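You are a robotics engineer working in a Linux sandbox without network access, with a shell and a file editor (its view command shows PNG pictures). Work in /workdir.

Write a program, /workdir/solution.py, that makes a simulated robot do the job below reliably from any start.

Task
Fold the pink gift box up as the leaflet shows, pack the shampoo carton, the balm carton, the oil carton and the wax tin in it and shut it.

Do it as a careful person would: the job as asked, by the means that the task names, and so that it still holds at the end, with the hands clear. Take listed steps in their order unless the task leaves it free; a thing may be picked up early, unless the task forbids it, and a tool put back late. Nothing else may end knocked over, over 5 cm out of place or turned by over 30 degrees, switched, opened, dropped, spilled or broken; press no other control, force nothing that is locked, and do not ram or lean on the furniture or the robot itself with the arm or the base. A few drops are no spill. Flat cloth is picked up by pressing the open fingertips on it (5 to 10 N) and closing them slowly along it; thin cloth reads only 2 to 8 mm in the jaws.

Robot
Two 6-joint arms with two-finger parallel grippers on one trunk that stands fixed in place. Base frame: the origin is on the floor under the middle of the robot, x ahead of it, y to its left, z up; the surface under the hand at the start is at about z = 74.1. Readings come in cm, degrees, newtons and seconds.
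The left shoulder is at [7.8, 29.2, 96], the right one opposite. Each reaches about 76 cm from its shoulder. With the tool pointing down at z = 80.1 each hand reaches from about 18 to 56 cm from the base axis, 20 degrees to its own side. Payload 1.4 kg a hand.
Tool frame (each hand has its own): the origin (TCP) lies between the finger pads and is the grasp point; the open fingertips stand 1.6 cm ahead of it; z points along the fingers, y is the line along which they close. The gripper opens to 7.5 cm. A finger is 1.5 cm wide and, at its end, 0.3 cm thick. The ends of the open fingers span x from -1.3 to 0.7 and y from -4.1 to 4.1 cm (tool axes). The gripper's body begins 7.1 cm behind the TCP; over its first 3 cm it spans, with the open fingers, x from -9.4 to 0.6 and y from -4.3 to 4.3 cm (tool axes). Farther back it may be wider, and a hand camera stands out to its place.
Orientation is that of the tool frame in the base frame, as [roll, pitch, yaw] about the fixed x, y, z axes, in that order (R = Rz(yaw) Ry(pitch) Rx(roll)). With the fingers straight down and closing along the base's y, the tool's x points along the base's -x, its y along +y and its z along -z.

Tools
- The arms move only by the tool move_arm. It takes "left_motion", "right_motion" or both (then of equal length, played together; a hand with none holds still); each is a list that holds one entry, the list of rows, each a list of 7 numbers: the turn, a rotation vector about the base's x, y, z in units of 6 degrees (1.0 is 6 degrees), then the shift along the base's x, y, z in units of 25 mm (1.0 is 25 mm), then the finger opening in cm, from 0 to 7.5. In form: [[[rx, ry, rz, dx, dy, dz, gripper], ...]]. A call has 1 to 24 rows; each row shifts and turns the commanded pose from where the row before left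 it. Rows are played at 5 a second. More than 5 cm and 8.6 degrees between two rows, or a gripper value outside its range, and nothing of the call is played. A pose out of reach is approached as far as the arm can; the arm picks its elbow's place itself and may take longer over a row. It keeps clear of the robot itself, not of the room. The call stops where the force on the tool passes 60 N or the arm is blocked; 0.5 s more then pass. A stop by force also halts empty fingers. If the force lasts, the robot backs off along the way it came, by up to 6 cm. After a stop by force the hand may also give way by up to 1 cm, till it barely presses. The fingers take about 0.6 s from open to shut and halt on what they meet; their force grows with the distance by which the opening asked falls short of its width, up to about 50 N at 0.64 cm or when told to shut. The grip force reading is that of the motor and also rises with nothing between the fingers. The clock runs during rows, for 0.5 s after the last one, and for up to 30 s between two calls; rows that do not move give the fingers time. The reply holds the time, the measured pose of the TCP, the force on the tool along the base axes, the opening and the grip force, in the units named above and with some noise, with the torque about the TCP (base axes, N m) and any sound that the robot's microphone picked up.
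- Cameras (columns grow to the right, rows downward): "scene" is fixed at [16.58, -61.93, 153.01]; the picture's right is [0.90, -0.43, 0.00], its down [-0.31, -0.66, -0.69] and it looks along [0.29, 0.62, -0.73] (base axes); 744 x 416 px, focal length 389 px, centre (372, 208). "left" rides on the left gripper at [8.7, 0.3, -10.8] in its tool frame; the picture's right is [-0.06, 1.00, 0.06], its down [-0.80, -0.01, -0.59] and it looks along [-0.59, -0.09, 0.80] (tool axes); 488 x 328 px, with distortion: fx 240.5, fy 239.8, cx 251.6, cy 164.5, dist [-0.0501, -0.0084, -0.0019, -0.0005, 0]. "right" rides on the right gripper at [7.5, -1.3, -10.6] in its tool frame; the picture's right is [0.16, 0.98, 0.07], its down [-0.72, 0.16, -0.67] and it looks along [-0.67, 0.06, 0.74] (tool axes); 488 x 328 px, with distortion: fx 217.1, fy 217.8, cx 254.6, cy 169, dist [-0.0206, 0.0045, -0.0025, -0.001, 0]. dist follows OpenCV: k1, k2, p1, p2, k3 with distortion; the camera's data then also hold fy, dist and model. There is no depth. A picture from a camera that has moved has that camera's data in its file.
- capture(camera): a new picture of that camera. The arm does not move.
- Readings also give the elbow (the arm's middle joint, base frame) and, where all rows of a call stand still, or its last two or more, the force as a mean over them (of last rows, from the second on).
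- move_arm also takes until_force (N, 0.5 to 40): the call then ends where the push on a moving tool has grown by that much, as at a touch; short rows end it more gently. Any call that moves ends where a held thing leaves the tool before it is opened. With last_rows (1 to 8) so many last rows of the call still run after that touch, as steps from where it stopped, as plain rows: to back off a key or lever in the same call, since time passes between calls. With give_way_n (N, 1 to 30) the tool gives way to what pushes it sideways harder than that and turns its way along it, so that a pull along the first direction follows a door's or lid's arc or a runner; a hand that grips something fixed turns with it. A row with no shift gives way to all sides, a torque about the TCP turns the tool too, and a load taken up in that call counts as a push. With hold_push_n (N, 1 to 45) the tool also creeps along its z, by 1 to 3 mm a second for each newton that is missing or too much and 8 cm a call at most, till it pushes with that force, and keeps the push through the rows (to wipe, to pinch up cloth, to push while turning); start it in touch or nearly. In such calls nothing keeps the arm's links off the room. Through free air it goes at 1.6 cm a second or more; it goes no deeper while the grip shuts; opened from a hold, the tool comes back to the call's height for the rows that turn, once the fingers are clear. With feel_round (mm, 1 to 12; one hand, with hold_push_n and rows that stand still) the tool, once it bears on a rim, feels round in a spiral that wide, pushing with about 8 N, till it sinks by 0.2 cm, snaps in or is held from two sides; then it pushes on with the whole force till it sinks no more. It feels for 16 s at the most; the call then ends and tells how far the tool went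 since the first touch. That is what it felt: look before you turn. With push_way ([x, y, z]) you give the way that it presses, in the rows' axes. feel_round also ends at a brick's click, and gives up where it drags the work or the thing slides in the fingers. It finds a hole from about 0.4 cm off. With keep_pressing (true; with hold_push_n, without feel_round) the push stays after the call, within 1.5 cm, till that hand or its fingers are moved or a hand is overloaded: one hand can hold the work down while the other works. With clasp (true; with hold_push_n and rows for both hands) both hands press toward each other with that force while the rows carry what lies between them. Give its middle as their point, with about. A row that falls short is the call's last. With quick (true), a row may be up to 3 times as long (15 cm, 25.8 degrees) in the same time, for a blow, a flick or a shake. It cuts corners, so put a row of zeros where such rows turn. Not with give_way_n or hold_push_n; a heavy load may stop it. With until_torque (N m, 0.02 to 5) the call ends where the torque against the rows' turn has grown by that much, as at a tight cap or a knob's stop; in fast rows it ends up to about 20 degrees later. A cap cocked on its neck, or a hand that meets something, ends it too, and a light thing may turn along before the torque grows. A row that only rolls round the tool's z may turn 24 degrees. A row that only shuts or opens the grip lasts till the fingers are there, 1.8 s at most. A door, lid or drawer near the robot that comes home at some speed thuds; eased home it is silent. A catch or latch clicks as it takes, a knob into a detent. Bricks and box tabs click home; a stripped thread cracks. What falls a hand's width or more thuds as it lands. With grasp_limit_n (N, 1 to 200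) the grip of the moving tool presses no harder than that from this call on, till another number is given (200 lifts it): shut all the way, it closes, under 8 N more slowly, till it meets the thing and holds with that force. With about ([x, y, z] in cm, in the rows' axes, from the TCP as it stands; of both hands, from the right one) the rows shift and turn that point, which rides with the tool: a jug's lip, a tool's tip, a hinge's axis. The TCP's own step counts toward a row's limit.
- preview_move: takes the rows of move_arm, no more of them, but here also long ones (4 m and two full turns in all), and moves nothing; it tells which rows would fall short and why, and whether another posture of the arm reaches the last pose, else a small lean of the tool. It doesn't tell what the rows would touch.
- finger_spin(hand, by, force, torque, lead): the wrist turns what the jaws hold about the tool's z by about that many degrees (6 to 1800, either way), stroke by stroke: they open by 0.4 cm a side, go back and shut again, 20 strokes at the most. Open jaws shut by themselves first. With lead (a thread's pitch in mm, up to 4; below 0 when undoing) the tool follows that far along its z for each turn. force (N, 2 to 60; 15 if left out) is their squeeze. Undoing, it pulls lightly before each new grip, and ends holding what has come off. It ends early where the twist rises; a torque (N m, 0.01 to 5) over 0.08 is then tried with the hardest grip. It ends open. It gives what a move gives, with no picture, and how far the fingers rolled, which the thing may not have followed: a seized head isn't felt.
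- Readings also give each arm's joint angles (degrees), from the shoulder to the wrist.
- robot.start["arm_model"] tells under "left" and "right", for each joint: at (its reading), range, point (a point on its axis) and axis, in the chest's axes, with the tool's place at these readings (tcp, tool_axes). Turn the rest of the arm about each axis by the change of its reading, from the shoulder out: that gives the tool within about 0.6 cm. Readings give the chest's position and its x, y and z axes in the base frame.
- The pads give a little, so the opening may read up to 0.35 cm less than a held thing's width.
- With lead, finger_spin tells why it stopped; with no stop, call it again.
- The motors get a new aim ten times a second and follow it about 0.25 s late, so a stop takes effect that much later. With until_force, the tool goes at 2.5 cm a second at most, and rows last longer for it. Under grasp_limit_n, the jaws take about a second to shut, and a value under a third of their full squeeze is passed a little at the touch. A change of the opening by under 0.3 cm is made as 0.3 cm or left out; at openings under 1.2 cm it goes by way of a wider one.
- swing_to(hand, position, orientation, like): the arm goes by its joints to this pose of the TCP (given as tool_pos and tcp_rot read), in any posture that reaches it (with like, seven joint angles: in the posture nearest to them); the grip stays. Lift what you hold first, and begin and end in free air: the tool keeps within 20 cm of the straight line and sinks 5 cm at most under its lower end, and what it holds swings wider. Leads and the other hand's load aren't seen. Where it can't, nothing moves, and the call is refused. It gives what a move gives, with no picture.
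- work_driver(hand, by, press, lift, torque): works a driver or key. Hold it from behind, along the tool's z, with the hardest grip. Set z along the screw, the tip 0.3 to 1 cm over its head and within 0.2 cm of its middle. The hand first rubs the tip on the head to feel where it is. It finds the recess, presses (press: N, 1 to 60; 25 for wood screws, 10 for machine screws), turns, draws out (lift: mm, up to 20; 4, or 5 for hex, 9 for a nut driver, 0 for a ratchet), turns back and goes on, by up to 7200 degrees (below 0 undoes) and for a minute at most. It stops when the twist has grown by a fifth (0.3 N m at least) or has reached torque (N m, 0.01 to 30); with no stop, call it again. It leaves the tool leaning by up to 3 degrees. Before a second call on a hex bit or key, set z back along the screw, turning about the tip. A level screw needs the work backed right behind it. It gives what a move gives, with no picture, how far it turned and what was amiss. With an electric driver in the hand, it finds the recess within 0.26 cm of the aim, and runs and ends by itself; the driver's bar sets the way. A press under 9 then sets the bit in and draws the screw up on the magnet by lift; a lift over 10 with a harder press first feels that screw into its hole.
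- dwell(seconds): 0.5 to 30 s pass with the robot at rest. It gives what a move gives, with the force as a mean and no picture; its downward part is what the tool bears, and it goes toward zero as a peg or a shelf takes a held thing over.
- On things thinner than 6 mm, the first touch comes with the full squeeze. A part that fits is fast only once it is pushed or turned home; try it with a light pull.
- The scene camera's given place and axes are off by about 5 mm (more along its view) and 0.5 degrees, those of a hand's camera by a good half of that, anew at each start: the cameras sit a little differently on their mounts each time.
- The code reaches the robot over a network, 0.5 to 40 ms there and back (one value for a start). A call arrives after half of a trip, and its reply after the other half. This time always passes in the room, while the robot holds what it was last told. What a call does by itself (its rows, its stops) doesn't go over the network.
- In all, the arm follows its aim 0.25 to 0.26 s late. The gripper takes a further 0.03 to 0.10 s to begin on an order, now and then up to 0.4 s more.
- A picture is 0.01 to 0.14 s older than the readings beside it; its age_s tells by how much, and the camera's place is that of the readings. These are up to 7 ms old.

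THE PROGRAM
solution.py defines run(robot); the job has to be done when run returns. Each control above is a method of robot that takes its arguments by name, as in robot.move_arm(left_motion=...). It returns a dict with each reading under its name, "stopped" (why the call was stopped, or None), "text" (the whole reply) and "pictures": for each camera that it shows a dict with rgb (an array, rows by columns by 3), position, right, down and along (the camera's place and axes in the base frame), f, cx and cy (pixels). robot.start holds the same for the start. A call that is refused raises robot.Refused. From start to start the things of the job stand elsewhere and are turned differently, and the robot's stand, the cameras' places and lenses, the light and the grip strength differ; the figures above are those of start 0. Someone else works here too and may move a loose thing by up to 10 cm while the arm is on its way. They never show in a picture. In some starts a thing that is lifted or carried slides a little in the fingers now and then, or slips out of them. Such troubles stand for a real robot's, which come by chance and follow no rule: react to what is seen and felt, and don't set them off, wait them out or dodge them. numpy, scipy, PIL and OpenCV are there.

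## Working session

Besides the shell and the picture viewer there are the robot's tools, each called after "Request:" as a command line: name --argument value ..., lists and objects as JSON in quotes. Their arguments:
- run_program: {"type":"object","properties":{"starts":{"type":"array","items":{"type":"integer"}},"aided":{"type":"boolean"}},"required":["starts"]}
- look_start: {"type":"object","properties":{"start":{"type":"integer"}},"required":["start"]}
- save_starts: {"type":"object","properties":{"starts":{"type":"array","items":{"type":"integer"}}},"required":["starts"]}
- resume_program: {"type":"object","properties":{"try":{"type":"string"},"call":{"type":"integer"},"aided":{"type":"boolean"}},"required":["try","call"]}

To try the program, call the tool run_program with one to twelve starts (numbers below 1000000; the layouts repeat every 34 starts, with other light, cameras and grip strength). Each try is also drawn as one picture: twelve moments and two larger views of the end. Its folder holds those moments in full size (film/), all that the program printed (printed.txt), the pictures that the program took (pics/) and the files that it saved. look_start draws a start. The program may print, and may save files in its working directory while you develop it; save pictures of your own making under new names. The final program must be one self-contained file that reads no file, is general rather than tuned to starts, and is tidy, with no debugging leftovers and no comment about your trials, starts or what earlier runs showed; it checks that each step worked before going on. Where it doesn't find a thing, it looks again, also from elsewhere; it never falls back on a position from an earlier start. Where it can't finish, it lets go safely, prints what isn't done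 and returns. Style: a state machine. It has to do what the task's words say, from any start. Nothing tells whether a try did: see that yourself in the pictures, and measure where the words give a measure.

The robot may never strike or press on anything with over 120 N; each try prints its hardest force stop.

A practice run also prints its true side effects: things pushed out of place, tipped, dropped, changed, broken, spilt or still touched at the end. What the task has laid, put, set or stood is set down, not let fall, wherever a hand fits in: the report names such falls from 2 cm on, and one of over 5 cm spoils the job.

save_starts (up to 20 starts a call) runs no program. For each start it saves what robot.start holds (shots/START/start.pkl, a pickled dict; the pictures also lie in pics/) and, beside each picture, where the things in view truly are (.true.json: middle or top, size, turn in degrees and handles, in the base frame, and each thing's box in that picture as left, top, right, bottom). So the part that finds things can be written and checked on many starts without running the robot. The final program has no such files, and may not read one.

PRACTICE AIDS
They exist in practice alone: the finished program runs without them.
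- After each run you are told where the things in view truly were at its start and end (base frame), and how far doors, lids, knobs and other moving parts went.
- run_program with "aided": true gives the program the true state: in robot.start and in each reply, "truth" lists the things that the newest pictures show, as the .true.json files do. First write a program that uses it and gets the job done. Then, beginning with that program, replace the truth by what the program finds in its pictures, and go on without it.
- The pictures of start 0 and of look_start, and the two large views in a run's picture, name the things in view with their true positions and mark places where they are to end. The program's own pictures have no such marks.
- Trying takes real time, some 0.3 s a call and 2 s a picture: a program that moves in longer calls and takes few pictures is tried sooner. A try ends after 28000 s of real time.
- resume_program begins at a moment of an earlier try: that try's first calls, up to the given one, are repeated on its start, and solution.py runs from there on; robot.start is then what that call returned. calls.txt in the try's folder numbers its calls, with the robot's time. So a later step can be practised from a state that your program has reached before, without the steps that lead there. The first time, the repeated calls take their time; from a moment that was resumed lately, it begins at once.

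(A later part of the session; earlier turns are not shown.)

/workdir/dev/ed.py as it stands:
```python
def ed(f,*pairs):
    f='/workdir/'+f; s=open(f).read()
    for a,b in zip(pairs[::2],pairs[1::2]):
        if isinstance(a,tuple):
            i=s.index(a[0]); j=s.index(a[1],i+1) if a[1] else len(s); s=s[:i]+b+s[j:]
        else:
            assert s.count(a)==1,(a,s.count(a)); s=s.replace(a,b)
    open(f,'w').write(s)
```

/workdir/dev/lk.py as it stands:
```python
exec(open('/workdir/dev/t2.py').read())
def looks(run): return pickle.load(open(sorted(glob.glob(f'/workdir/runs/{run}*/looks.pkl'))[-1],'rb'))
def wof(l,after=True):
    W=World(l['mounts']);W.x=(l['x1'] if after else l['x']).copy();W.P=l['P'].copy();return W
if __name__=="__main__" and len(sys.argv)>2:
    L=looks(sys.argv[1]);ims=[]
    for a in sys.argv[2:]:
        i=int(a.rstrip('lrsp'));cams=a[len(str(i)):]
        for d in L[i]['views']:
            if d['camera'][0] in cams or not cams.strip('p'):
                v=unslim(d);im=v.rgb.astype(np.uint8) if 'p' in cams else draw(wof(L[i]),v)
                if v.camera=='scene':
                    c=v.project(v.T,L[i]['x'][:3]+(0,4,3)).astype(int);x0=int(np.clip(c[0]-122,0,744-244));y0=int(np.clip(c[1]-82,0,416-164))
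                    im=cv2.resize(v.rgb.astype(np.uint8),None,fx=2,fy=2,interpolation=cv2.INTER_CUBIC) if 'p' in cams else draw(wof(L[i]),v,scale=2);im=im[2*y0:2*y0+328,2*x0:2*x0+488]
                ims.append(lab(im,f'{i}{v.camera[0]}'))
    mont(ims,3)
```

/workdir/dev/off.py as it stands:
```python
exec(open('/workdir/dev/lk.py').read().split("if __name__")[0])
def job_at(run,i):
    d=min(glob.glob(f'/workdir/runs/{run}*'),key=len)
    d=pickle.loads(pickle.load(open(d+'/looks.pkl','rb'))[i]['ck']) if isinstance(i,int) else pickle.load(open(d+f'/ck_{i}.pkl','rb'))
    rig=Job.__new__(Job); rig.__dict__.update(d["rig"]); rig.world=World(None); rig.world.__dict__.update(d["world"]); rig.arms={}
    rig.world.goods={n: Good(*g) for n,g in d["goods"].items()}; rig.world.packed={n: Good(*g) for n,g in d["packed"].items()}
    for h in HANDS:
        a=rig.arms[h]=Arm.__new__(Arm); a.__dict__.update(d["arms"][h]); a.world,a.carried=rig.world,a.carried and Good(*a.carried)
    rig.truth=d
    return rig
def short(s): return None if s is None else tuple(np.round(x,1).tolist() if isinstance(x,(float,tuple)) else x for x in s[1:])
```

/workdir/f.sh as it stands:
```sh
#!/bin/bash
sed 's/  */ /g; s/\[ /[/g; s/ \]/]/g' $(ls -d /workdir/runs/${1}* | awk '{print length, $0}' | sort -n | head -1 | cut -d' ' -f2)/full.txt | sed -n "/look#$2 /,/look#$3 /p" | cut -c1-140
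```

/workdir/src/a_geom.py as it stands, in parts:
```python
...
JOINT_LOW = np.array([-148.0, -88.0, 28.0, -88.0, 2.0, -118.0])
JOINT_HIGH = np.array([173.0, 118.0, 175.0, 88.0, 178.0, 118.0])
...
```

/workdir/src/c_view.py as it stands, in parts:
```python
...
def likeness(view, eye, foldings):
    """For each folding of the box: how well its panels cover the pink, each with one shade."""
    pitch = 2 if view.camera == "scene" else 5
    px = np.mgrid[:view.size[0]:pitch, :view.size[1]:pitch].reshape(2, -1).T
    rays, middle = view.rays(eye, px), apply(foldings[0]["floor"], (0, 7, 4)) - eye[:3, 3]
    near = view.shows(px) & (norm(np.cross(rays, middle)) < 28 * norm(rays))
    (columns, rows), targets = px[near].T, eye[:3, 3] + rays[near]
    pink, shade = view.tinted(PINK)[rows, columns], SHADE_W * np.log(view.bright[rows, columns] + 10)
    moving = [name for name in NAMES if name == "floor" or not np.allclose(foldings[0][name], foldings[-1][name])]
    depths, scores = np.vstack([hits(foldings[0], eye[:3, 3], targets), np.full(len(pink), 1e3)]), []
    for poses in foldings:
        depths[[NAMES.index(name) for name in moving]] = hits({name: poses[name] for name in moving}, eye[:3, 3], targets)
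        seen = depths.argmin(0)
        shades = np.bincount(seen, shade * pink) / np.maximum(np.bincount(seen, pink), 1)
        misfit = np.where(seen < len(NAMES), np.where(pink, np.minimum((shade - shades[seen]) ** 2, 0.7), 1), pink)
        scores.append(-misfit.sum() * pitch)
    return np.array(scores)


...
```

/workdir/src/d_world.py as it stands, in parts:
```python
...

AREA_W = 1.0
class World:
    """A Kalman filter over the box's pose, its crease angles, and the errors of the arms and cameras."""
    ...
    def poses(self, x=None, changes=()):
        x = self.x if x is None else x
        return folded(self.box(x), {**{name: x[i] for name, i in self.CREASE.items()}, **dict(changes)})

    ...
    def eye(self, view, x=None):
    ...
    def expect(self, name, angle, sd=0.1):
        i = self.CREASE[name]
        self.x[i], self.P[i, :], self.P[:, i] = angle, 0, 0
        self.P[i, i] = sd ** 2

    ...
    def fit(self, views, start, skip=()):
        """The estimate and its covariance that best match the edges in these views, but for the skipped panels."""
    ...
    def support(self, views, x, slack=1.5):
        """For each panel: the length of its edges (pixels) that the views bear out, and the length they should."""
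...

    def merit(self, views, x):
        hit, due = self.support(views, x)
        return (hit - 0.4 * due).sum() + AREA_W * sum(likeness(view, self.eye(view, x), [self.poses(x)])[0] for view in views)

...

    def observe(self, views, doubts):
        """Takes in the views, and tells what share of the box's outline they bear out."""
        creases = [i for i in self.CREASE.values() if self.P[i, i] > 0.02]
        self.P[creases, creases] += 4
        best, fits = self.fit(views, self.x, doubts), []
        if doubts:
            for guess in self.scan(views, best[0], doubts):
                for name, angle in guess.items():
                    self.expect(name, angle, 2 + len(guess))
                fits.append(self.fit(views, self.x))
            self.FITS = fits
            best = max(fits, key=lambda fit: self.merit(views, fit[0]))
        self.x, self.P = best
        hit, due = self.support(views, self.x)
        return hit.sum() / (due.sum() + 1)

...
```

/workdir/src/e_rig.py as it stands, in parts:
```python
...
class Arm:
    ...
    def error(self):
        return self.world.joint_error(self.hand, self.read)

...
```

View /workdir/v/a.png

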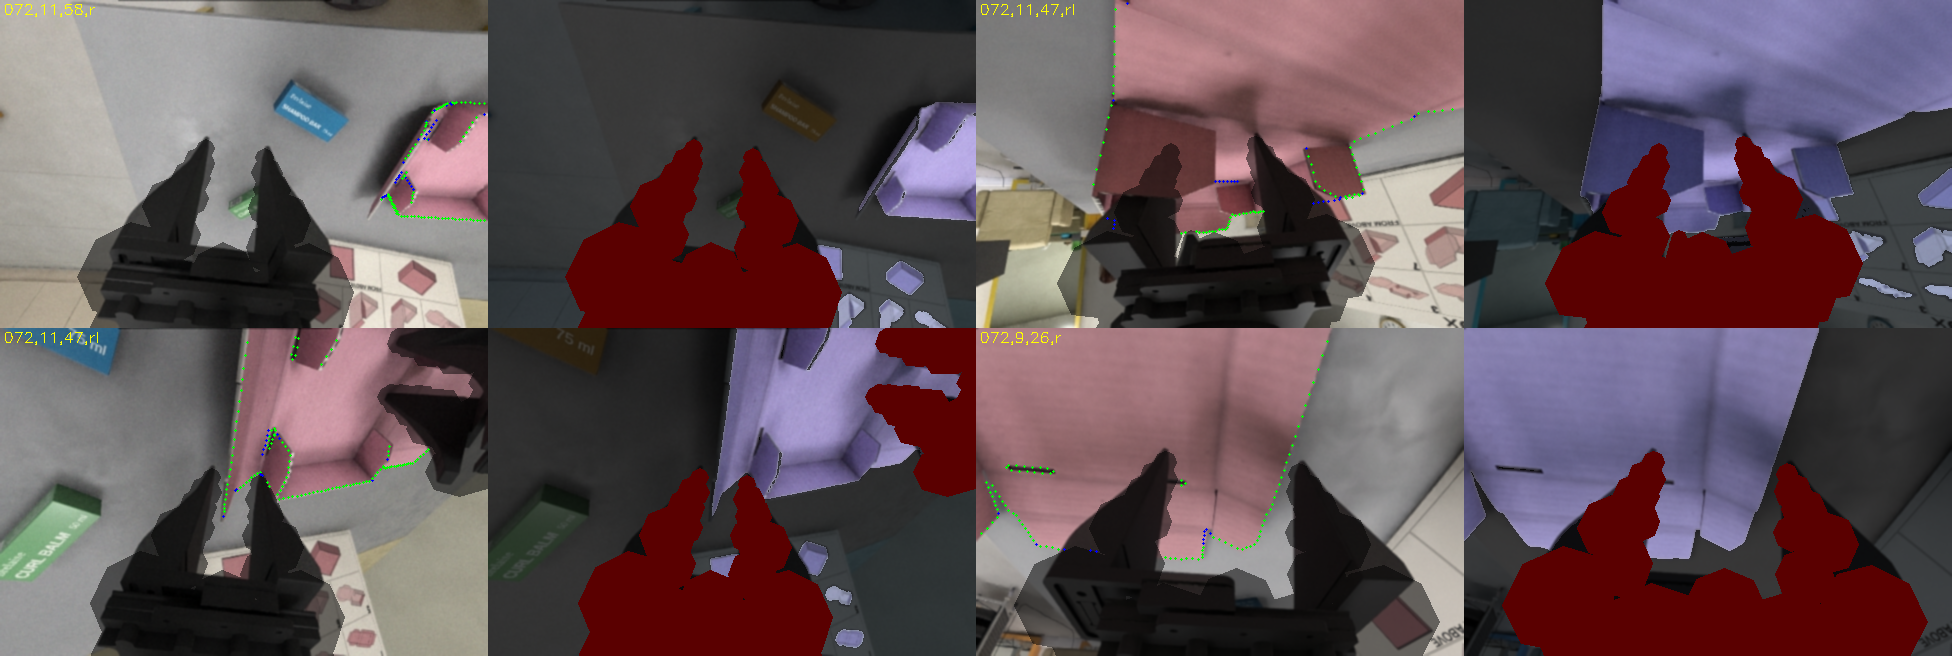

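```bash
cd /workdir; cat > /tmp/e.py <<'E'
exec(open('dev/ed.py').read())
ed('src/d_world.py', ('    def merit(', '    def observe('), '''    def merits(self, views, x, guesses, slack):
        """How well the views bear out each guess at the creases. The edges are looked at for the likelier ones only."""
        guesses = np.array([[guess.get(name, x[i]) for name, i in self.CREASE.items()] for guess in guesses])
        xs = [np.r_[x[:4], guess, x[18:]] for guess in guesses]
        foldings, merits = [self.poses(guess) for guess in xs], np.full(len(xs), -np.inf)
        areas = sum(likeness(view, self.eye(view, x), foldings) for view in views) - 0.25 * abs(guesses - self.x[4:18]).sum(1)
        for k in np.argsort(-areas)[:40]:
            hit, due = self.support(views, xs[k], slack)
            merits[k] = areas[k] + (hit - 0.4 * due).sum()
        return merits

    def scan(self, views, x, doubts):
        """The best few guesses at the doubtful creases, each within its range."""
        grid = np.array(list(itertools.product(*[np.arange(low, high + 1, 2 + len(doubts)) for low, high in doubts.values()])))
        guesses = [{name: angle for names, angle in zip(doubts, row) for name in names.split("&")} for row in grid]
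        merits = self.merits(views, x, guesses, 2.5)
        for _ in range(3):
            best = merits.argmax()
            merits[abs(grid - grid[best]).max(1) < 13] = -np.inf
            yield guesses[best]

''', '''            for guess in self.scan(views, best[0], doubts):
                for name, angle in guess.items():
                    self.expect(name, angle, 2 + len(guess))
                fits.append(self.fit(views, self.x))
            self.FITS = fits
            best = max(fits, key=lambda fit: self.merit(views, fit[0]))
''','''            for guess in self.scan(views, best[0], doubts):
                start = self.x.copy()
                for name, angle in guess.items():
                    self.expect(name, self.angle(name), 2 + len(guess))
                    start[self.CREASE[name]] = angle
                fits.append(self.fit(views, start))
            self.FITS = fits; self.MER = [self.merits(views, fit[0], [{}], 1.5)[0] for fit in fits]
            best = max(fits, key=lambda fit: self.merits(views, fit[0], [{}], 1.5)[0])
''','AREA_W = 1.0\n','')
ed('src/c_view.py','-misfit.sum() * pitch','-0.6 * pitch * misfit.sum()')
ed('dev/vs4.py',"for x,_ in W.FITS:","for (x,_),m in zip(W.FITS,W.MER):","h.sum(),d.sum()))","m))","f[1]+AREA_W*sum(f[2]))[0]\n","f[3])[0]\n")
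E
python3 /tmp/e.py; time python3 dev/vs4.py 4
```

```text
243 old bad 44 time 3.820390768011902 10.45365309715271
0 31; 0.3 26; 1 25; 3 25; 100 26; 
056 14 5 front 81 [ 1 76] best 5
059 14 5 front 4 [ 0 66] best 37
062 14 8 front 36 [ -1 -22] best 22
063 14 1 front 86 [ -1 -27] best 27
063 14 5 back 52 [ 81 -12] best 50
063 14 9 back 55 [ 78 -12] best 51
063 14 10 back 7 [11  0] best 5
064 14 3 back 87 [ 27 -95] best 90
067 14 17 back 47 [45 48] best 47
067 14 18 back 0 [35  7] best 34
067 14 19 back 1 [36  7] best 30
067 14 20 back 1 [37  0] best 26
071 14 7 flap 21 [-22] best 6
072 0 9 side+ 7 [-8] best 2
072 11 38 front ear- 21 [-9] best 5
072 11 48 front 111 [  9 -13] best 5
072 11 54 front 167 [ 9 -9] best 9
072 11 58 front 160 [ -2 157] best 0
072 11 61 front 192 [ -2 158] best 5
072 2 4 side- 10 [-10] best 2
072 2 11 front ear- 1 [  0 -15] best 1
072 3 26 side+ 11 [-11] best 0
072 3 65 front 2 [10  4] best 1
072 3 66 front 20 [ -1 -45] best 22
072 7 64 front 19 [ -2 -21] best 21
072 7 66 front 91 [ -2 -29] best 28
072 7 111 flap 23 [-14] best 0
072 9 23 side+ 7 [-8] best 0
072 9 26 side+ 12 [-13] best 4
072 9 27 side+ 15 [-15] best 2
072 9 49 front ear+ 76 [77] best 1
072 9 55 front ear+ 59 [30] best 11
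072 9 113 front ear- 36 [-93] best 20
real	8m16.784s
user	16m2.908s
sys	0m11.184s
```

```bash
cd /workdir; ./f.sh 072_start7 59 66 | grep -v "^ l \|F \[-\?[012] -\?[012] -\?[012]\] g7.5/0 $" | cut -c1-110; ./f.sh 072_start9 132 133 | head -20
```

```text
 look#59 c526 lrs 0.88 [-0.4 -0.6 -0. -1.6] inner:7/12 rim:7/8 front:39/36
 curl_front right front 2 90 4
 r [2.2 -18. 7.8] m [0.2 0. 0.] F [1 0 0] g0.9/0 
 r [1.9 -18.1 4.9] m [-0.1 -0. 0.] F [1 0 0] g0.9/0 
 r [2. -7.7 8.4] m [0. 0. -0.2] F [-2 1 0] g0.9/0 inner=14 rim=10 front=85
 r [2. -5.1 7.3] m [-0. 0.1 0.7] F [0 0 -5] g0.9/0 inner=28 rim=30 front=91
 r [2. -10. 3.2] m [0. -0.2 -0.5] F [0 1 -5] g0.9/1 rim=112 front=9
 r [2.2 -13. 5.6] m [0.2 0.1 -0.] F [1 -1 0] g0.9/0 inner=14 rim=58 front=26
 r [2.1 -13.5 9.4] m [-0. -0.1 -0.1] F [0 0 1] g0.9/0 
 look#60 c536 lrs 0.87 [-0.4 -0.6 0. -1.5] inner:29/14 rim:42/58 front:28/26
 roll_front right front 2 90 4
 r [1.9 -8.8 3.6] m [-0.1 -0.2 -0.5] F [-3 4 1] g7.5/0 front=80
 r [1.8 -8.9 4.] m [-0.2 -0.3 -0.] F [1 1 0] g5.0/1 
 r [1.8 -8.6 4.1] m [-0.2 0. 0.1] F [-2 2 0] g4.7/0 rim=72 front=83
 r [1.9 -8.5 3.7] m [-0.1 0.5 1.5] F [3 -1 -8] g3.2/7 inner=39 rim=85 fe-=89 front=85 fe+=90 s-=90 s+=90
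 r [1.9 -8.4 2.] m [-0.1 0.6 -0.2] F [0 0 -6] g3.1/1 inner=48 rim=98 front=88
 stroke_front right front 2 90 4
 r [1.8 -7.8 1.8] m [-0.2 0.5 -0.] F [0 0 -2] g2.0/16 inner=62 rim=96
 r [1.8 -7.8 1.8] m [-0.2 0.5 -0.] F [0 1 -3] g2.0/32 inner=65 rim=94
 r [1.8 -7.8 1.8] m [-0.2 0.5 -0.] F [0 2 -3] g1.9/40 inner=71 rim=90
 r [2. -7.8 1.9] m [-0. 0.5 0.1] F [-2 1 -16] g1.9/18 
 r [1.9 -7.9 1.9] m [-0.1 0.4 0.1] F [-1 1 -19] g1.9/18 
 r [2. -7.8 1.9] m [-0. 0.5 0.1] F [-1 1 -25] g1.9/18 
 r [1.6 -7.8 1.6] m [-0.4 0.5 -0.2] F [-1 1 -30] g1.9/17 
 r [1.9 -7.3 1.9] m [0.3 -0. 0.2] F [-1 1 -4] g1.9/16 inner=74
 r [1.9 -9.8 1.9] m [-0.1 -0.9 0.] F [2 1 -1] g6.8/0 inner=42 rim=58 front=70 s-=88 s+=85
SETBACK the front wall did not roll over stroke_front ['fold_front', 'f', 'stroke_front']
 cpu 10
== recover
 r [2. -6.7 1.7] m [0.1 -0.3 -0.] F [1 1 -1] g6.8/0 front=62
 r [2. -6.8 1.7] m [0. -0.1 -0.1] F [1 0 -1] g7.5/0 front=50
 r [2.1 -6.9 9.5] m [0.1 -0.1 -0.] F [3 0 1] g7.5/0 
 look#61 c563 lrs 0.89 [-0.3 -0.6 -0. -1.4] inner:93/42 rim:73/58 front:49/50 fe+:94/89
 cpu 4
== fold_front
 r [1.9 -17.1 7.5] m [-0.1 -0. -0.] F [0 -1 1] g3.0/0 
 look#62 c568 lrs 0.67 [-0.3 -0.6 0. -1.5] inner:92/42 rim:71/58
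 press left [-3.0, 5.5, 0.3] 300 35 6.0 24
 look#63 c575 lrs 0.90 [-0.3 -0.6 0. -1.7] inner:33/42 rim:66/58 front:50/50
 roll_front right front 2 90 4
 r [2.1 -13.2 2.7] m [0.1 -0.2 -0.] F [-3 0 1] g7.5/0 
 r [1.8 -8.4 3.7] m [-0.2 0.1 -0.4] F [-2 3 0] g7.5/0 front=85
 r [1.8 -8.4 4.3] m [-0.2 0.2 0.2] F [3 1 -1] g5.0/1 fe-=92 fe+=94
 r [1.9 -8.7 4.2] m [-0.1 -0.1 0.1] F [-3 2 1] g4.4/1 front=82
 r [1.9 -8.4 2.5] m [-0.1 0.6 0.3] F [0 -1 -2] g3.0/0 inner=62 rim=82 fe-=89 front=87 fe+=89 s-=89 s+=89
 r [1.8 -8.4 1.3] m [-0.2 0.6 -0.9] F [0 -1 -2] g3.0/0 rim=90
 stroke_front right front 2 90 4
 r [1.7 -7.8 1.1] m [-0.3 0.5 -0.7] F [0 0 1] g2.0/16 inner=79 rim=85 front=89
 r [1.7 -7.9 1.1] m [-0.3 0.4 -0.7] F [0 2 2] g1.6/28 inner=91 rim=77
 r [1.8 -8.4 1.1] m [-0.2 -0. -0.7] F [-3 0 2] g0.9/42 inner=108 rim=72
 r [1.8 -8.3 1.3] m [-0.2 0. -0.5] F [-1 -1 -9] g0.9/42 
 r [1.8 -8.3 1.3] m [-0.2 -0. -0.5] F [-2 -1 -18] g0.9/42 
 r [1.9 -8.3 1.3] m [-0.1 0. -0.5] F [0 -2 -22] g0.9/42 
 r [1.7 -8.4 1.1] m [-0.3 -0. -0.7] F [0 -1 -28] g0.9/42 
 r [1.7 -7.8 1.2] m [0. 0. 0.] F [0 0 -3] g0.9/42 
 r [2.1 -8.9 1.8] m [0.1 0. 0.] F [1 1 0] g6.8/0 inner=101 rim=78
 r [2.2 -5.6 8.5] m [0.2 -0.1 -0.1] F [-1 0 0] g6.8/0 
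 look#64 c598 lrs 0.91 [-0.3 -0.6 0. -1.5] inner:102/100 rim:57/79 front:89/90
 press_tabs 0
 r [-10.6 -19.7 17.2] m [0. 0.2 -0.2] F [-1 1 0] g6.8/0 
 r [0.1 -7.8 7.7] m [0.1 -0.1 0.2] F [0 0 -1] g0.3/0 
 look#65 c602 r 0.89 [-0.3 -0.6 0. -1.6] rim:58/79
 press right [0.0, -7.7, 5.0] 90 0 0.3 14
 r [-0.2 -7.8 5.9] m [-0.2 -0.1 -0.1] F [1 0 -1] g0.3/0 
 r [0.1 -7.7 5.9] m [0.1 -0. -0.1] F [-1 0 0] g0.3/0 
 r [0. -7.8 5.8] m [0. -0.1 -0.2] F [0 0 1] g0.3/0 
 >> heard: click, click
 r [0.1 -7.4 5.1] m [0.1 0.3 0.1] F [-1 0 -15] g0.3/0 inner=95 rim=84
 r [-0. -7.8 5.1] m [-0.1 -0.4 -0.1] F [-1 -1 3] g0.3/0 
 r [0.1 -7.8 7.7] m [0.1 0. 0.2] F [0 0 0] g0.3/0 
 look#66 c611 lrs 0.92 [-0.3 -0.6 0. -1.6] inner:19/95 rim:71/84 front:87/89
 look#132 c1034 lrs 0.81 [-0.7 0.6 0.1 1.1] fe-:125/89 front:54/52 rim:44/32 inner:62/77 fe+:96/89
 roll_front right front 2 90 4
 r [1.8 -12.9 5.7] m [-0.2 -0.1 0.] F [-3 1 -1] g7.5/0 
 r [1.9 -12.7 2.6] m [-0.1 0. -0.3] F [0 0 -1] g7.5/0 
 r [1.9 -12.7 2.6] m [-0.1 0.1 -0.3] F [0 0 0] g7.5/0 
 r [1.8 -12.7 2.6] m [-0.2 0.1 -0.4] F [-1 0 0] g7.5/0 
 r [1.9 -8.2 4.2] m [-0.1 0.4 0.2] F [-2 4 1] g7.5/1 front=87
 r [1.9 -8.4 4.9] m [-0.1 0.2 0.8] F [1 1 -1] g5.0/0 front=84
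 r [2. -8.3 4.8] m [0. 0.2 0.7] F [-1 2 -1] g4.4/0 
 r [2.1 -9.2 4.6] m [0.1 -0.2 2.4] F [1 1 -11] g3.2/3 s-=90 front=73 inner=92 s+=90
 r [2.1 -9.1 4.6] m [0.1 -0.1 2.4] F [1 0 -15] g3.2/2 
 r [2.1 -9. 4.4] m [0.1 0. 2.2] F [2 1 -22] g3.2/2 fe-=92 front=76 rim=28 inner=97 fe+=92
 >> stopped in row 2 (right hand): the force on the tool passed its limit at 227 N (the readings are from after the stop); the commanded pos
 r [1.6 -8.2 0.3] m [-0.4 0.8 -1.9] F [-5 0 0] g3.1/1 fe-=89 front=87 rim=42 inner=106 fe+=89
SETBACK the right arm was stopped play ['fold_front', 'f', 'roll_front']
 cpu 4
== recover
 >> left hand out of reach, approached as far as the arm can: row 4 (row 4: the arm would meet the other arm; short by 0.5 cm and 1.0 degree
 l [3.3 -4.4 7.] m [6.2 -10. 6.4] F [3 -6 -1] g6.0/0 box=45.6,-16.1,8,t0
SETBACK the left arm was stopped play ['recover', 'relax', 'go']
```

```bash
cd /workdir; grep -n "STIFFNESS\|JOINT_LOW\|GEAR_GIVE\|STICTION" src/a_geom.py; ./f.sh 072_start9 34 37 | cut -c1-120; ./f.sh 072_start9 19 21 | cut -c1-150 | tail -22; ./f.sh 072_start9 97 99 | cut -c1-120;
```

```text
99:JOINT_LOW = np.array([-148.0, -88.0, 28.0, -88.0, 2.0, -118.0])
101:STIFFNESS = np.array([80.0, 80.0, 80.0, 10.0, 10.0, 10.0]) * RAD   # N m for each degree
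102:STICTION = np.array([0.12, 0.38, 0.28, 0.22, 0.2, 0.22])           # how far a joint trails its command
103:GEAR_GIVE = 0.07                                                   # unread give, as a share of the read one
145:    return np.minimum(q - JOINT_LOW, JOINT_HIGH - q).min(-1)
 look#34 c331 lrs 0.91 [-0.7 0.8 0.3 1.2] 
 press left [-4.0, 16.0, 0.3] 30 3 6.0 15
 l [-3.9 16. 1.4] m [0.1 0. 0.1] F [1 0 0] g6.0/0 
 l [-3.9 16. 1.4] m [0.1 0. 0.1] F [1 0 1] g6.0/0 
 l [-4.1 16. 1.3] m [-0.1 0. -0.] F [1 -2 0] g6.0/0 
 l [-3.9 15.7 0.4] m [0.1 -0.3 0.1] F [2 -2 -15] g6.0/0 
 poke_ear right front ear+ 90 -12 36
 r [12. -12.8 5.5] m [-0.1 -0.6 -0.8] F [3 0 0] g5.9/0 
 look#35 c337 r 0.82 [-0.6 0.9 0.3 1.1] 
 r [11.9 -12.5 0.8] m [-0.3 -0.3 -0.5] F [3 2 -5] g5.9/0 
 r [11.9 -12.5 0.8] m [-0.3 -0.3 -0.5] F [1 2 -2] g5.9/0 
 r [11.9 -12.5 0.8] m [-0.3 -0.3 -0.5] F [2 1 -2] g5.9/0 
 r [9.2 -12. 0.8] m [4.4 -3.4 -0.5] F [-6 8 -3] g3.6/3 fe+=4
 r [9.2 -12.3 0.8] m [1.6 -0.4 -0.5] F [2 1 -5] g3.5/1 fe+=2
 r [7. -12.7 5.5] m [-0.3 0. -2.] F [-1 0 0] g3.5/0 
 look#36 c346 lrs 0.85 [-0.7 0.8 0.3 1.1] fe+:3/2
 l [-4.1 16.1 0.4] m [-0.1 -0. 0.] F [1 -2 0] g6.0/0 
 l [-4. 16. 7.4] m [0.1 -0.1 -0.1] F [-1 -1 0] g6.0/0 
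 look#37 c351 lrs 0.91 [-0.7 0.8 0.3 1.2] fe+:3/2
 look#20 c168 r 0.81 [-0.7 0.7 0.2 0.9] 
 r [6.7 -2.9 1.] m [-0.1 0.1 -0.1] F [6 1 -1] g7.5/0 
 r [6.7 -3. 0.7] m [-0.2 -0. -0.4] F [-1 0 0] g7.5/0 
 r [6.6 -3. 0.7] m [-0.3 0. -0.4] F [0 -1 1] g7.5/0 
 r [6.9 -3. 0.6] m [0.1 -0. 0.3] F [2 0 -4] g7.4/0 
 r [7. -3.2 0.5] m [0.1 -0.2 0.2] F [6 -1 -28] g7.4/0 
 r [7. -3.2 0.4] m [0.1 -0.2 0.1] F [5 0 -27] g7.4/0 
 r [6.9 -3.3 0.3] m [0.1 -0.3 -0.] F [0 1 -24] g7.5/1 
 r [7. -3.3 0.3] m [0.1 -0.3 0.] F [0 0 -26] g6.9/20 
 >> stopped in row 21 (right hand): the arm was blocked (hand on something outside); the commanded pose is now the measured one
 r [7.9 -3. 0.4] m [-0.4 -0. 0.1] F [2 1 -2] g5.4/0 s+=12 box=45.0,-16.3,-7,t0
SETBACK the right arm was stopped play ['fold_side', 'crease', 'f']
 cpu 2
== recover
 l [-18. 49.7 17.5] m [-0. -0.2 -0.] F [0 -1 0] g0.2/0 
 r [9.7 -2.2 1.3] m [-0.6 -0.2 -0.4] F [-1 -1 -1] g5.4/0 
 l [-18. 49.7 17.6] m [0. -0. 0.] F [0 -1 -1] g3.7/0 
 r [10.1 -2.3 1.7] m [0.4 -0. 0.5] F [-2 0 -1] g7.5/0 
 l [-18. 49.5 17.6] m [-0. -0.1 0.] F [1 0 -1] g3.7/0 
 r [8.5 -2.7 6.4] m [-1.6 -0.5 -1.1] F [0 0 1] g7.5/0 
 r [-12.8 -21.8 16.] m [-1.4 -0.4 -1.4] F [-1 0 0] g7.5/0 
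 look#21 c187 lrs 0.90 [-0.7 0.6 0.2 1.1] s+:14/12
 look#97 c754 lrs 0.86 [-0.8 0.7 0.1 1.5] 
 press left [4.0, 16.0, 0.3] 210 35 6.0 15
 l [3.9 15.9 1.7] m [-0.1 -0.1 0.4] F [-1 1 -1] g6.1/0 
 l [3.8 16. 1.2] m [-0.2 0. -0.1] F [1 -2 0] g6.1/0 
 l [3.9 15.9 1.2] m [-0.1 -0.1 -0.1] F [3 -3 0] g6.1/0 
 l [4.1 15.7 0.7] m [0.1 -0.3 0.4] F [1 0 -15] g6.1/0 
 poke_ear right front ear- -90 0 36
 r [-11.8 -12. 6.2] m [0.4 0.2 -0.1] F [0 0 0] g6.0/0 
 look#98 c760 r 0.96 [-0.7 0.7 0.1 1.1] 
 r [-11.5 -12.4 0.8] m [0.8 -0.1 -0.5] F [-1 0 -1] g6.0/0 
 r [-11.6 -12.3 0.8] m [0.7 -0.1 -0.5] F [-1 1 1] g6.0/0 
 r [-11.5 -12.3 1.1] m [0.8 -0.1 -0.2] F [0 1 0] g6.0/0 
 r [-5.9 -12. 2.7] m [-1.1 -3.5 1.4] F [4 9 -2] g3.5/1 s-=108 fe-=36 front=-12 back=4 box=47.3,-17.3,20,t4
 r [-7.2 -12.4 1.8] m [0.5 -0.5 0.5] F [-1 0 1] g3.5/0 s-=94 fe-=27 front=-1 back=0 box=47.3,-17.3,20,t0
 r [-5.5 -12.5 8.4] m [-0. -0. 0.8] F [2 -1 1] g3.5/0 s-=87 fe-=12
 look#99 c769 lrs 0.83 [-0.7 0.7 0.1 1.2] fe-:13/12
```

```bash
cd /workdir; sed -i 's/split("if __name__")\[0\]/split("\\nif __name__")[0]/' dev/off.py; python3 - <<'E'
import sys;sys.argv=['x']
exec(open('dev/off.py').read())
print(JOINT_LOW,JOINT_HIGH)
for i in (20,21,23,33,34,35,36,98):
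    j=job_at('072_start9',i);a=j.arms['right']
    print(i,'read',a.read.round(1),'r-aim',(a.read-a.aim).round(1),'r-cmd',(a.read-a.command).round(1),'sag',a.sag.round(1))
print(a.error())
E
sed -n 178,186p runs/072_start9/calls.txt | cut -c1-200; sed -n 95,189p src/a_geom.py
```

```text
[-148.  -88.   28.  -88.    2. -118.] [173. 118. 175.  88. 178. 118.]
20 read [ 5.2 66.5 49.4 67.2 85.4 99.9] r-aim [-0.1 -0.2  0.4 -0.4 -0.3 -0.1] r-cmd [ 0.2 -0.4  0.4 -0.4  0.1 -0. ] sag [ 0.1  0.2 -0.3  0.2  0.1  0.1]
21 read [-10.9   4.1 114.7  56.7  93.4 -11.8] r-aim [ 1.3 -5.7  9.1 -7.2  3.9  0.8] r-cmd [ 1.6 -4.1  8.5 -6.6  4.4  0.7] sag [0.9 0.5 0.4 0.2 1.  0.4]
23 read [  7.4  57.2  65.6  58.2  93.2 103.2] r-aim [-0.1  0.4  0.5 -0.5 -0.2 -0.3] r-cmd [ 0.2  1.9 -0.5  2.8  0.2 -0.4] sag [ 0.1  2.3 -1.1  3.3  0.1 -0.5]
33 read [  7.6  53.   61.9  66.   93.6 103. ] r-aim [-0.1 -0.4  0.7 -0.7 -0.1 -0.4] r-cmd [ 0.1  2.5  0.   2.3 -0.1 -0.8] sag [ 0.1  2.3 -0.6  2.9  0.1 -0.8]
34 read [ -9.2  50.9  69.6  59.7  54.  -75. ] r-aim [ -1.4 -11.   21.1 -19.1  -0.7   1.7] r-cmd [ -0.7  -9.8  21.5 -17.2   0.3   1.8] sag [0.1 0.9 0.8 1.5 0.3 0.5]
35 read [ -8.3  52.6  69.8  58.1  54.9 -75.8] r-aim [ -0.6  -9.9  20.3 -18.7  -0.2   1. ] r-cmd [ -0.6  -9.3  20.7 -17.   -0.1   1.8] sag [-0.3  0.2  1.5  0.8  0.2  1.2]
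36 read [ -7.7  40.8  90.4  42.1  55.6 -78. ] r-aim [  0.2  -3.6  11.  -12.9   0.   -0.6] r-cmd [ -0.5  -5.1  14.3 -14.   -0.1   1.3] sag [-0.6 -2.6  4.3 -2.   0.1  1.3]
98 read [  4.6  15.8 129.   12.5 118.6  72.2] r-aim [-0.2  3.5 -7.   8.5 -1.2  1.3] r-cmd [0.7 1.7 0.7 1.8 2.4 1.6] sag [ 0.8 -0.8  7.3 -6.3  2.7  1.2]
[ 0.98 -0.7   0.45  0.45  0.08  1.89]
178 225.3 s move_arm
179 226.1 s move_arm
180 227.4 s move_arm
181 228.5 s move_arm
182 229.4 s move_arm
183 231.0 s move_arm
184 235.9 s move_arm
185 235.9 s capture
186 235.9 s capture
HANDS = ("left", "right")
CAMERAS = (*HANDS, "scene")
SIDE = {"left": 1, "right": -1}
OTHER = {"left": "right", "right": "left"}
JOINT_LOW = np.array([-148.0, -88.0, 28.0, -88.0, 2.0, -118.0])
JOINT_HIGH = np.array([173.0, 118.0, 175.0, 88.0, 178.0, 118.0])
STIFFNESS = np.array([80.0, 80.0, 80.0, 10.0, 10.0, 10.0]) * RAD   # N m for each degree
STICTION = np.array([0.12, 0.38, 0.28, 0.22, 0.2, 0.22])           # how far a joint trails its command
GEAR_GIVE = 0.07                                                   # unread give, as a share of the read one
WIDE = 7.5


def frames(hand, q):
    """Poses of the six joints and the tool; q may hold many postures."""
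    s, q = SIDE[hand], np.asarray(q, float)
    links = ((-s * EZ, 0, (6, 30 * s, 96)), (EY, 0, (2, 0, 0)), (EY, 90, (0, 0, 26.4)),
             (EY, 90, (24.5, 0, 6)), (s * EX, 90, (0, 0, -7.4)), (s * EZ, 0, (0, 0, 0)))
    chain = [np.eye(4)]
    for j, (axis, zero, offset) in enumerate(links):
        chain.append(chain[-1] @ pose(rot(axis, q[..., j] - zero), offset))
    return np.stack(chain[1:] + [chain[-1] @ pose(DOWN, (-4.4, 0, -16.63))], -3)


def fk(hand, q):
    return frames(hand, q)[..., 6, :, :]


def joint_axes(hand, q):
    """Each joint's axis and a point on it."""
    s, F = SIDE[hand], frames(hand, q)[:6]
    return np.einsum("nij,nj->ni", F[:, :3, :3], [-s * EZ, EY, EY, EY, s * EX, s * EZ]), F[:, :3, 3]


def ik(hand, T):
    s = SIDE[hand]
    wrist = apply(T, (-4.4, 0, -16.63)) - (6, 30 * s, 96)
    M = rot(EZ, -heading(wrist)) @ T[:3, :3] @ DOWN
    pitch = heading((M[2, 2], M[0, 2]))
    roll = np.degrees(np.arcsin(np.clip(-M[1, 2], -1, 1)))
    out, up = norm(wrist[:2]) - 2 + 7.4 * sin(pitch), wrist[2] + 7.4 * cos(pitch)
    a, b = 26.4, np.hypot(24.5, 6)
    stretch = (out * out + up * up - a * a - b * b) / (2 * a * b)
    bend = np.degrees(np.arccos(np.clip(stretch, -1, 1))) - 60 * max(stretch - 1, 0)
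    shoulder = heading((up, out)) - heading((a + b * cos(bend), b * sin(bend)))
    elbow = bend + heading((24.5, 6))
    return np.array([-s * heading(wrist), shoulder, elbow, 180 + pitch - shoulder - elbow,
                     90 + s * roll, s * heading((M[1, 1], M[1, 0]))])


def joint_margin(q):
    return np.minimum(q - JOINT_LOW, JOINT_HIGH - q).min(-1)


def arm_balls():
    """Balls that cover an arm: frame, place in it, radius, which finger carries it, and whether it is a finger's blade."""
    balls = []
    for k in (1, -1):
        balls += [(6, x, k * y, z, r, k, 1) for x, y, z, r in (
            (-0.1, 0.1, 1.1, 0.5), (-0.5, 0.3, 0, 0.9), (-0.5, 0.5, -1.5, 1.0), (-2.2, 0.4, -1.6, 0.9),
            (-0.9, 1.1, -3.3, 1.4), (-3.4, 1.0, -3.6, 1.4))]
        balls += [(6, x, k * 2, -6.6, 1.7, k, 0) for x in (-1.1, -4.4, -7.8)]
        balls += [(6, x, k * 2.4, -8, 2.1, 0, 0) for x in (-1.6, -7.2)]
    balls += [(6, x, 0, z, r, 0, 0) for x, z, r in (
        (-1, -6.8, 1.4), (-7.8, -6.8, 1.4), (-4.4, -11.5, 3.2), (-4.4, -16.6, 3.5),
        (2.5, -13, 1.0), (6, -13, 1.0), (9.3, -12.2, 2.0))]
    balls += [(3, -4, 0, -7.4, 3.3, 0, 0), (3, -3, 0, -3.5, 3, 0, 0), (3, 0, 0, 0, 4, 0, 0)]
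    balls += [(2, x, 0, 6, 3.5, 0, 0) for x in (4, 9, 14, 19)] + [(2, 0, 0, 0, 4.5, 0, 0)]
    return np.array(balls, float)


BALLS = arm_balls()
RADII, BLADE = BALLS[:, 4], BALLS[:, 6] > 0


def ball_places(hand, q, grip):
    F = frames(hand, q)[..., BALLS[:, 0].astype(int), :3, :]
    local = BALLS[:, 1:4] + np.multiply.outer(grip / 2, np.outer(BALLS[:, 5], EY))
    return np.einsum("...ij,...j->...i", F[..., :3], local) + F[..., 3]


def pad(across=0.0):
    """A fingertip's corner on the camera's side, so far from the middle along the closing line."""
    return np.array([0.4, across, 1.6])


def tool_at(R, place, point=pad()):
    """The tool pose that brings this point of the tool to that place."""
    return pose(R, np.asarray(place, float) - R @ point)


def blade_corners(finger, grip):
    """Corners of the last 3 cm of a finger (1 or -1)."""
    return np.array([(x, finger * (grip / 2 + y), z) for x, y, z in (
        (0.45, 0, 1.6), (0.45, 0.26, 1.6), (-0.6, 0, 1.6), (-0.6, 0.26, 1.6),
        (0.45, 0, -1.4), (0.45, 1.15, -1.4), (-3.2, 0, -1.4), (-3.2, 0.5, -1.4))])
```

```bash
cd /workdir; cat runs/0[5-7]*/out.txt | grep ">>" | sed 's/[0-9]\+/N/g' | cut -c1-220 | sort | uniq -c | sort -rn | head -12; grep -l "left the tool" runs/*/full.txt | tail -3;  cat src/g_pack.py | sed -n 1,213p
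```

```text
      5   >> stopped in row N (right hand): the force on the tool passed its limit at N N (the readings are from after the stop); the commanded pose is now the measured one
      3   >> left hand out of reach, approached as far as the arm can: row N (row N: the arm would meet the other arm; short by N.N cm and N.N degrees)
      3   >> heard: click, click
      1   >> the right forearm leant on something, up to N N
      1   >> stopped in row N (right hand): the arm was blocked (hand on something outside); the commanded pose is now the measured one
      1   >> stopped in row N (left hand): the force on the tool passed its limit at N N (the readings are from after the stop); the commanded pose is now the measured one


# ---------------------------------------------------------------- packing

BITE = 1.25   # how far below a good's top the fingertips reach


class Grasp(namedtuple("Grasp", "hand turn lean")):
    """A hand that closes across a good's width."""

    def step(self, good, opening, rise=0.0):
        R, point = rot(EZ, heading(good.T[:, 0]) + self.turn) @ DOWN @ rot(EY, -self.lean), np.array([-0.25, 0, 1.6])
        return Step(tool_at(R, good.place() + (good.size[2] - BITE + rise) * EZ, point),
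                    min(good.size[1] + opening, WIDE), point=point)


class Hook(namedtuple("Hook", "outward slant turn length")):
    """Shut fingers that reach over a good in this direction, to draw it so far the other way."""

    def step(self, good, drawn, pull=0.0):
        F, point = rot(EZ, self.outward), np.array([-0.4, 0, 1.6])
        beyond = ((good.corners() - good.place()) @ F[:, 0]).max() + 1.1 * np.tan(RAD * (self.slant + 16)) - drawn
        R = F @ rot(EY, -self.slant) @ rot(EZ, self.turn) @ DOWN
        return Step(tool_at(R, good.place() + F @ (beyond, 0, 1.2), point), 0.2, -pull * F[:, 0], point)


class Packer(Folder):
    """The ways of finding, fetching and stowing the goods."""

    def find_goods(self, views, names):
        """Takes for each good the find on which the views agree best."""
        world, eyes, poses = self.world, [self.world.eye(view) for view in views], self.world.poses()
        for name in names:
            masks = [cv2.dilate(view.tinted(KINDS[name][0]), np.ones((5, 5))) for view in views]
            best = (1.0, None)
            for good, score in itertools.chain(*[spot_good(*seen, name, poses, world.x[2]) for seen in zip(views, eyes)]):
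                for view, eye, mask in zip(views, eyes, masks):
                    px = view.project(eye, good.dots(0.8))[None]
                    score += 0.5 * np.mean(view.shows(px) * (2.0 * sample(mask, px) - 1))
                if self.inland(good.place()) > 0 and score > best[0]:
                    best = (score, good)
            world.goods.pop(name, None)
            if best[1]:
                world.goods[name] = best[1]

    def seek_goods(self, names, views=()):
        """Looks for these goods from where the hands are, then from elsewhere."""
        self.find_goods([*views, *self.look()], names)
        for (x, y, turn), hand in itertools.product(((32, 36, 0), (24, 44, 45), (22, 22, -20), (36, 12, -30)), HANDS):
            missing = [name for name in names if name not in self.world.goods]
            if missing:
                self.alone(hand, Step(pose(rot(EZ, turn * SIDE[hand]) @ DOWN, (x, y * SIDE[hand], self.world.x[2] + 21)), 3))
                self.find_goods(self.look(), missing)

    def sight(self, view, guess, resize=0.005):
        """The good as the view shows it near the guess, or None."""
        eye, poses = self.world.eye(view), self.world.poses()
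        hull = cv2.convexHull(np.float32(view.project(eye, guess.corners())))
        near = [blob for blob in blobs(view, guess.name) if cv2.intersectConvexConvex(hull, blob)[0] > 0.25 * cv2.contourArea(blob)]
        if near:
            good, overlap = fit_good(view, eye, cv2.convexHull(np.vstack(near))[:, 0], guess, poses, resize)
            if overlap > 0.55:
                return good
        return None

    def slot(self, good):
        """Where the good is let down in the box, and how it is then slid to make room for the next one."""
        (length, width, _), packed = good.size, [other.corners() for other in self.world.packed.values()]
        if not packed:
            x, y, turn, slide = width / 2 - 7.2, 0.2, 90, (0, 0)
        elif len(packed) == 1:
            left = packed[0][:, 0].max()
            x, y, turn = (left + 8.9) / 2, 6.8 - width / 2, 0
            slide = (left + length / 2 + 0.1 - x, 0.2)
        elif len(packed) == 2:
            back = packed[1][:, 1].min()
            x, y, turn = 7.0 - width / 2, (back - 7.35) / 2, 90
            slide = (0, back - length / 2 - 0.1 - y)
        else:
            x, y = (packed[0][:, 0].max() + packed[2][:, 0].min()) / 2, (packed[1][:, 1].min() - 6.5) / 2
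            turn, slide = 0, (0, 0)
        box = self.world.box()
        return good._replace(T=box @ pose(rot(EZ, turn), (x, y, BOARD))), box[:3, :2] @ slide

    def grasps(self, good, opening):
        """Ranked ways of holding the good where it is."""
        options = []
        for hand, turn, lean in itertools.product(HANDS, range(0, 360, 30 if good.name == TIN else 180), (0, 10, 20, 30, -10, -20)):
            grasp = Grasp(hand, turn, lean)
            options.append((0.0015 * lean ** 2, hand, [grasp.step(good, opening, rise) for rise in (0, 7.5)], grasp))
        return self.rank(options, self.standing(good.name), True, self.leeway(good))

    def leeway(self, good):
        """How far a hand may enter the leaflet's space, since the good lies free there."""
        return max(7 - self.off_leaflet(good.place()), 0)

    def draw_near(self, good):
        """Hooks the fingers behind a good that no hand can take, and draws it to where one can."""
        hand = "left" if good.place()[1] > 0 else "right"
        arm, blocks, options = self.arms[hand], self.standing(good.name) + panel_blocks(self.world.poses()), []
        outward = heading(good.place()[:2] - (6, 30 * SIDE[hand]))
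        for veer, length in itertools.product(range(-80, 81, 20), range(3, 22, 3)):
            shift = -length * rot(EZ, outward + veer)[:, 0]
            swept = good.dots() + np.linspace(0, shift, 8)[:, None]
            gaps = np.min([block_distance(swept - 2 * EZ, *block).min(1) for block in blocks], 0)
            if gaps.min() > min(gaps[0] - 0.2, 1.5) and self.inland(swept[-1]).min() > 3:
                ease = self.best(self.grasps(good.moved(pose(p=0.85 * shift)), 2.4))[0]
                cost = min(0.1 * length + 0.01 * abs(veer) - ease, 16 - 0.4 * length * cos(veer))
                hooks = [Hook(outward + veer, slant, turn, length) for slant in (10, 25, 38, 50) for turn in (90, -90)]
                options += [(cost + 0.0008 * hook.slant ** 2, hand, [hook.step(good, -1).raised(6), hook.step(good, -1),
                                                                     hook.step(good, length)], hook) for hook in hooks]
        hook = self.best(self.rank(options, self.standing(good.name), True, self.leeway(good) + 2))[1]
        if hook is None:
            raise Setback(f"the {good.name} is out of reach")
        self.alone(hand, hook.step(good, -1))
        good = self.confirm(hand, good)
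        arm.settle(hook.step(good, -1))
        arm.go(hook.step(good, 0, 1), hook.step(good, hook.length, 1), speed=0.6, rest=1)
        arm.relax()
        self.world.goods[good.name] = good.moved(hook.step(good, hook.length).T @ inv(hook.step(good, 0).T))
        self.lift(hand)

    def confirm(self, hand, good):
        """The good as the hand over it sees it."""
        seen = self.sight(self.picture(hand), good, 0.04)
        if seen is None or norm(seen.place() - good.place()) > 3:
            raise Setback(f"the {good.name} is not where it was")
        return seen

    def pick(self, good, grasp):
        arm = self.arms[grasp.hand]
        opening = 2.4 if self.room(grasp.hand, [grasp.step(good, 2.4)], self.standing(good.name), True)[0] > 1 else 1.2
        self.alone(grasp.hand, grasp.step(good, opening))
        good = self.confirm(grasp.hand, good)
        arm.settle(grasp.step(good, opening, 3))
        good = self.world.goods[good.name] = self.confirm(grasp.hand, good)
        arm.settle(grasp.step(good, opening, BITE + 0.6))
        arm.go(grasp.step(good, opening), speed=0.4, rest=1)
        if arm.miss(grasp.step(good, opening))[2] > 0.6:
            raise Setback(f"the fingers do not pass the {good.name}")
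        arm.go(grasp.step(good, -1.2), rest=6, grasp_limit_n=9)
        if abs(arm.width - good.size[1]) > 0.7:
            raise Setback(f"the {good.name} is not in the jaws")
        arm.carry(good)
        del self.world.goods[good.name]
        self.lift(grasp.hand)

    def check_load(self, arm):
        """Looks at the box, and at how the good now sits in the jaws."""
        view = self.look([arm.hand])[0]
        seen = self.sight(view, arm.carried.moved(arm.place()))
        if arm.width < arm.carried.size[1] - 0.9:
            raise Setback(f"the {arm.carried.name} has slipped out")
        if seen:
            arm.carry(seen)

    def stow(self, grasp):
        """Sets the carried good down in its slot."""
        arm, world = self.arms[grasp.hand], self.world

        def above(rise):
            step = grasp.step(self.slot(arm.carried)[0], 0)
            held, slot = arm.carried.moved(step.T), self.slot(arm.carried)[0]
            return Step(pose(p=slot.place() - held.place() + rise * EZ) @ step.T, arm.grip, point=step.point)

        self.alone(arm.hand, above(0))
        for _ in range(3):
            for rise in (5.8, 3.0):
                self.check_load(arm)
                arm.settle(above(rise))
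            arm.go(above(1.2), speed=0.4, rest=1)
            if arm.miss(above(1.2))[2] < 0.5:
                break
            arm.go(above(5.8))
            world.loosen_box(0.5, 2)
            self.review(arm.hand)
        else:
            raise Setback(f"the {arm.carried.name} does not go into its place")
        slid = above(0.15)._replace(T=pose(p=self.slot(arm.carried)[1]) @ above(0.15).T)
        arm.go(above(0.5), slid.raised(0.3), slid.raised(-0.15)._replace(force=-2 * EZ), speed=0.3, rest=1)
        world.packed[arm.carried.name] = arm.carried.moved(inv(world.box()) @ slid.raised(-0.15).T)
        self.open_jaws(arm)
        world.loosen_box(0.5, 2)
        self.lift(arm.hand)
        self.review(arm.hand)

    def open_jaws(self, arm):
        arm.carried = None
        arm.relax()
        arm.go(arm.here()._replace(grip=min(arm.width + 1.0, WIDE)), speed=0.4, rest=2, grasp_limit_n=200)
        arm.go(arm.here().raised(2), speed=0.5)

    def review(self, hand):
        """Measures where the packed goods lie."""
        world, view = self.world, self.look([hand, "scene"])[0]
        for name, good in world.packed.items():
            seen = self.sight(view, good.moved(world.box()))
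            if seen:
                world.packed[name] = seen.moved(inv(world.box()))

    def set_down(self, arm):
        """Lowers the carried good on a free spot of the table."""
        good, blocks, options = arm.carried, self.standing() + panel_blocks(self.world.poses()), []
        for x, y, turn in itertools.product(range(28, 53, 4), range(8, 45, 4), range(0, 360, 45)):
            lying = good._replace(T=pose(rot(EZ, turn), (x, y * SIDE[arm.hand], self.world.x[2])))
            gap = min(self.inland(lying.dots()).min(), *(block_distance(lying.dots(), *block).min() for block in blocks))
            step = Step(lying.T @ inv(good.T), arm.grip)
            options.append((0.02 * y - min(gap, 5), arm.hand, [step, step.raised(7.5)], step))
        step = self.best(self.rank(options))[1]
        self.lift(arm.hand)
        self.alone(arm.hand, step)
        arm.go(step.raised(1), step._replace(force=-2 * EZ), speed=0.6, rest=1)
        self.open_jaws(arm)
```

```bash
cd /workdir; diff -rq src dev/old/src_072; grep -n "FITS\|SHADE_W" src/*.py; ./f.sh 072_start3 117 119 | cut -c1-120
```

```text
Files src/b_blank.py and dev/old/src_072/b_blank.py differ
Files src/c_view.py and dev/old/src_072/c_view.py differ
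Files src/d_world.py and dev/old/src_072/d_world.py differ
Files src/e_goods.py and dev/old/src_072/e_goods.py differ
src/c_view.py:103:    pink, shade = view.tinted(PINK)[rows, columns], SHADE_W * np.log(view.bright[rows, columns] + 10)
src/c_view.py:115:SHADE_W = 1.5
src/d_world.py:254:            self.FITS = fits; self.MER = [self.merits(views, fit[0], [{}], 1.5)[0] for fit in fits]
 look#117 c1007 lrs 0.85 [-0.4 -0.2 0.2 -0.8] flap:107/104
 r [-2.1 -6.6 7.] m [-0.2 0.1 -0.4] F [0 3 -1] g0.3/0 flap=106 lid=76
 l [1.9 3.2 6.7] m [0.3 0.4 0.3] F [0 -4 -2] g6.2/0 flap=101 be+=90
 r [-2.5 -6.4 5.8] m [-0.5 0.4 -0.5] F [1 3 -2] g0.3/0 flap=99 lid=81 box=47.0,-7.9,17,t0
 l [1.8 3.4 6.2] m [0.2 0.8 0.2] F [0 -5 -4] g6.2/0 flap=97
 r [-2.6 -6. 5.2] m [-0.7 0.9 -0.] F [1 2 -3] g0.2/0 flap=102 box=46.9,-7.6,16,t0
 l [2. 3.4 6.2] m [0.4 0.8 0.6] F [2 -4 -3] g5.9/0 
 r [-1.8 -8.7 7.7] m [0.2 0.1 -0.1] F [1 -1 0] g0.2/0 flap=91
 l [2.2 2.9 5.] m [0.6 0.3 -0.4] F [-2 1 -4] g5.9/0 flap=85 lid=95
 r [-1.8 -7.7 8.6] m [0.2 0. 0.1] F [0 0 0] g1.8/0 
 look#118 c1019 lrs 0.86 [-0.4 -0.2 0.2 -0.6] flap:90/85 lid:94/95
 r [-2.5 -7.8 5.3] m [-0.5 -0.1 0.3] F [4 1 -16] g1.8/0 
 l [2. 5.5 4.6] m [0. -0. 0.6] F [-2 1 1] g5.9/0 
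 l [2. 5.7 9.4] m [0. 0.2 -0.1] F [0 0 1] g7.5/0 
 r [-2.7 -7. 5.3] m [-0.3 -0.1 -0.] F [-2 0 2] g1.8/0 
 r [-2.7 -7. 7.7] m [0. 0. 0.2] F [1 0 1] g1.8/0 
 look#119 c1027 lrs 0.85 [-0.6 -0.2 0.2 -0.8] back:87/88 flap:90/84 lid:88/95
```

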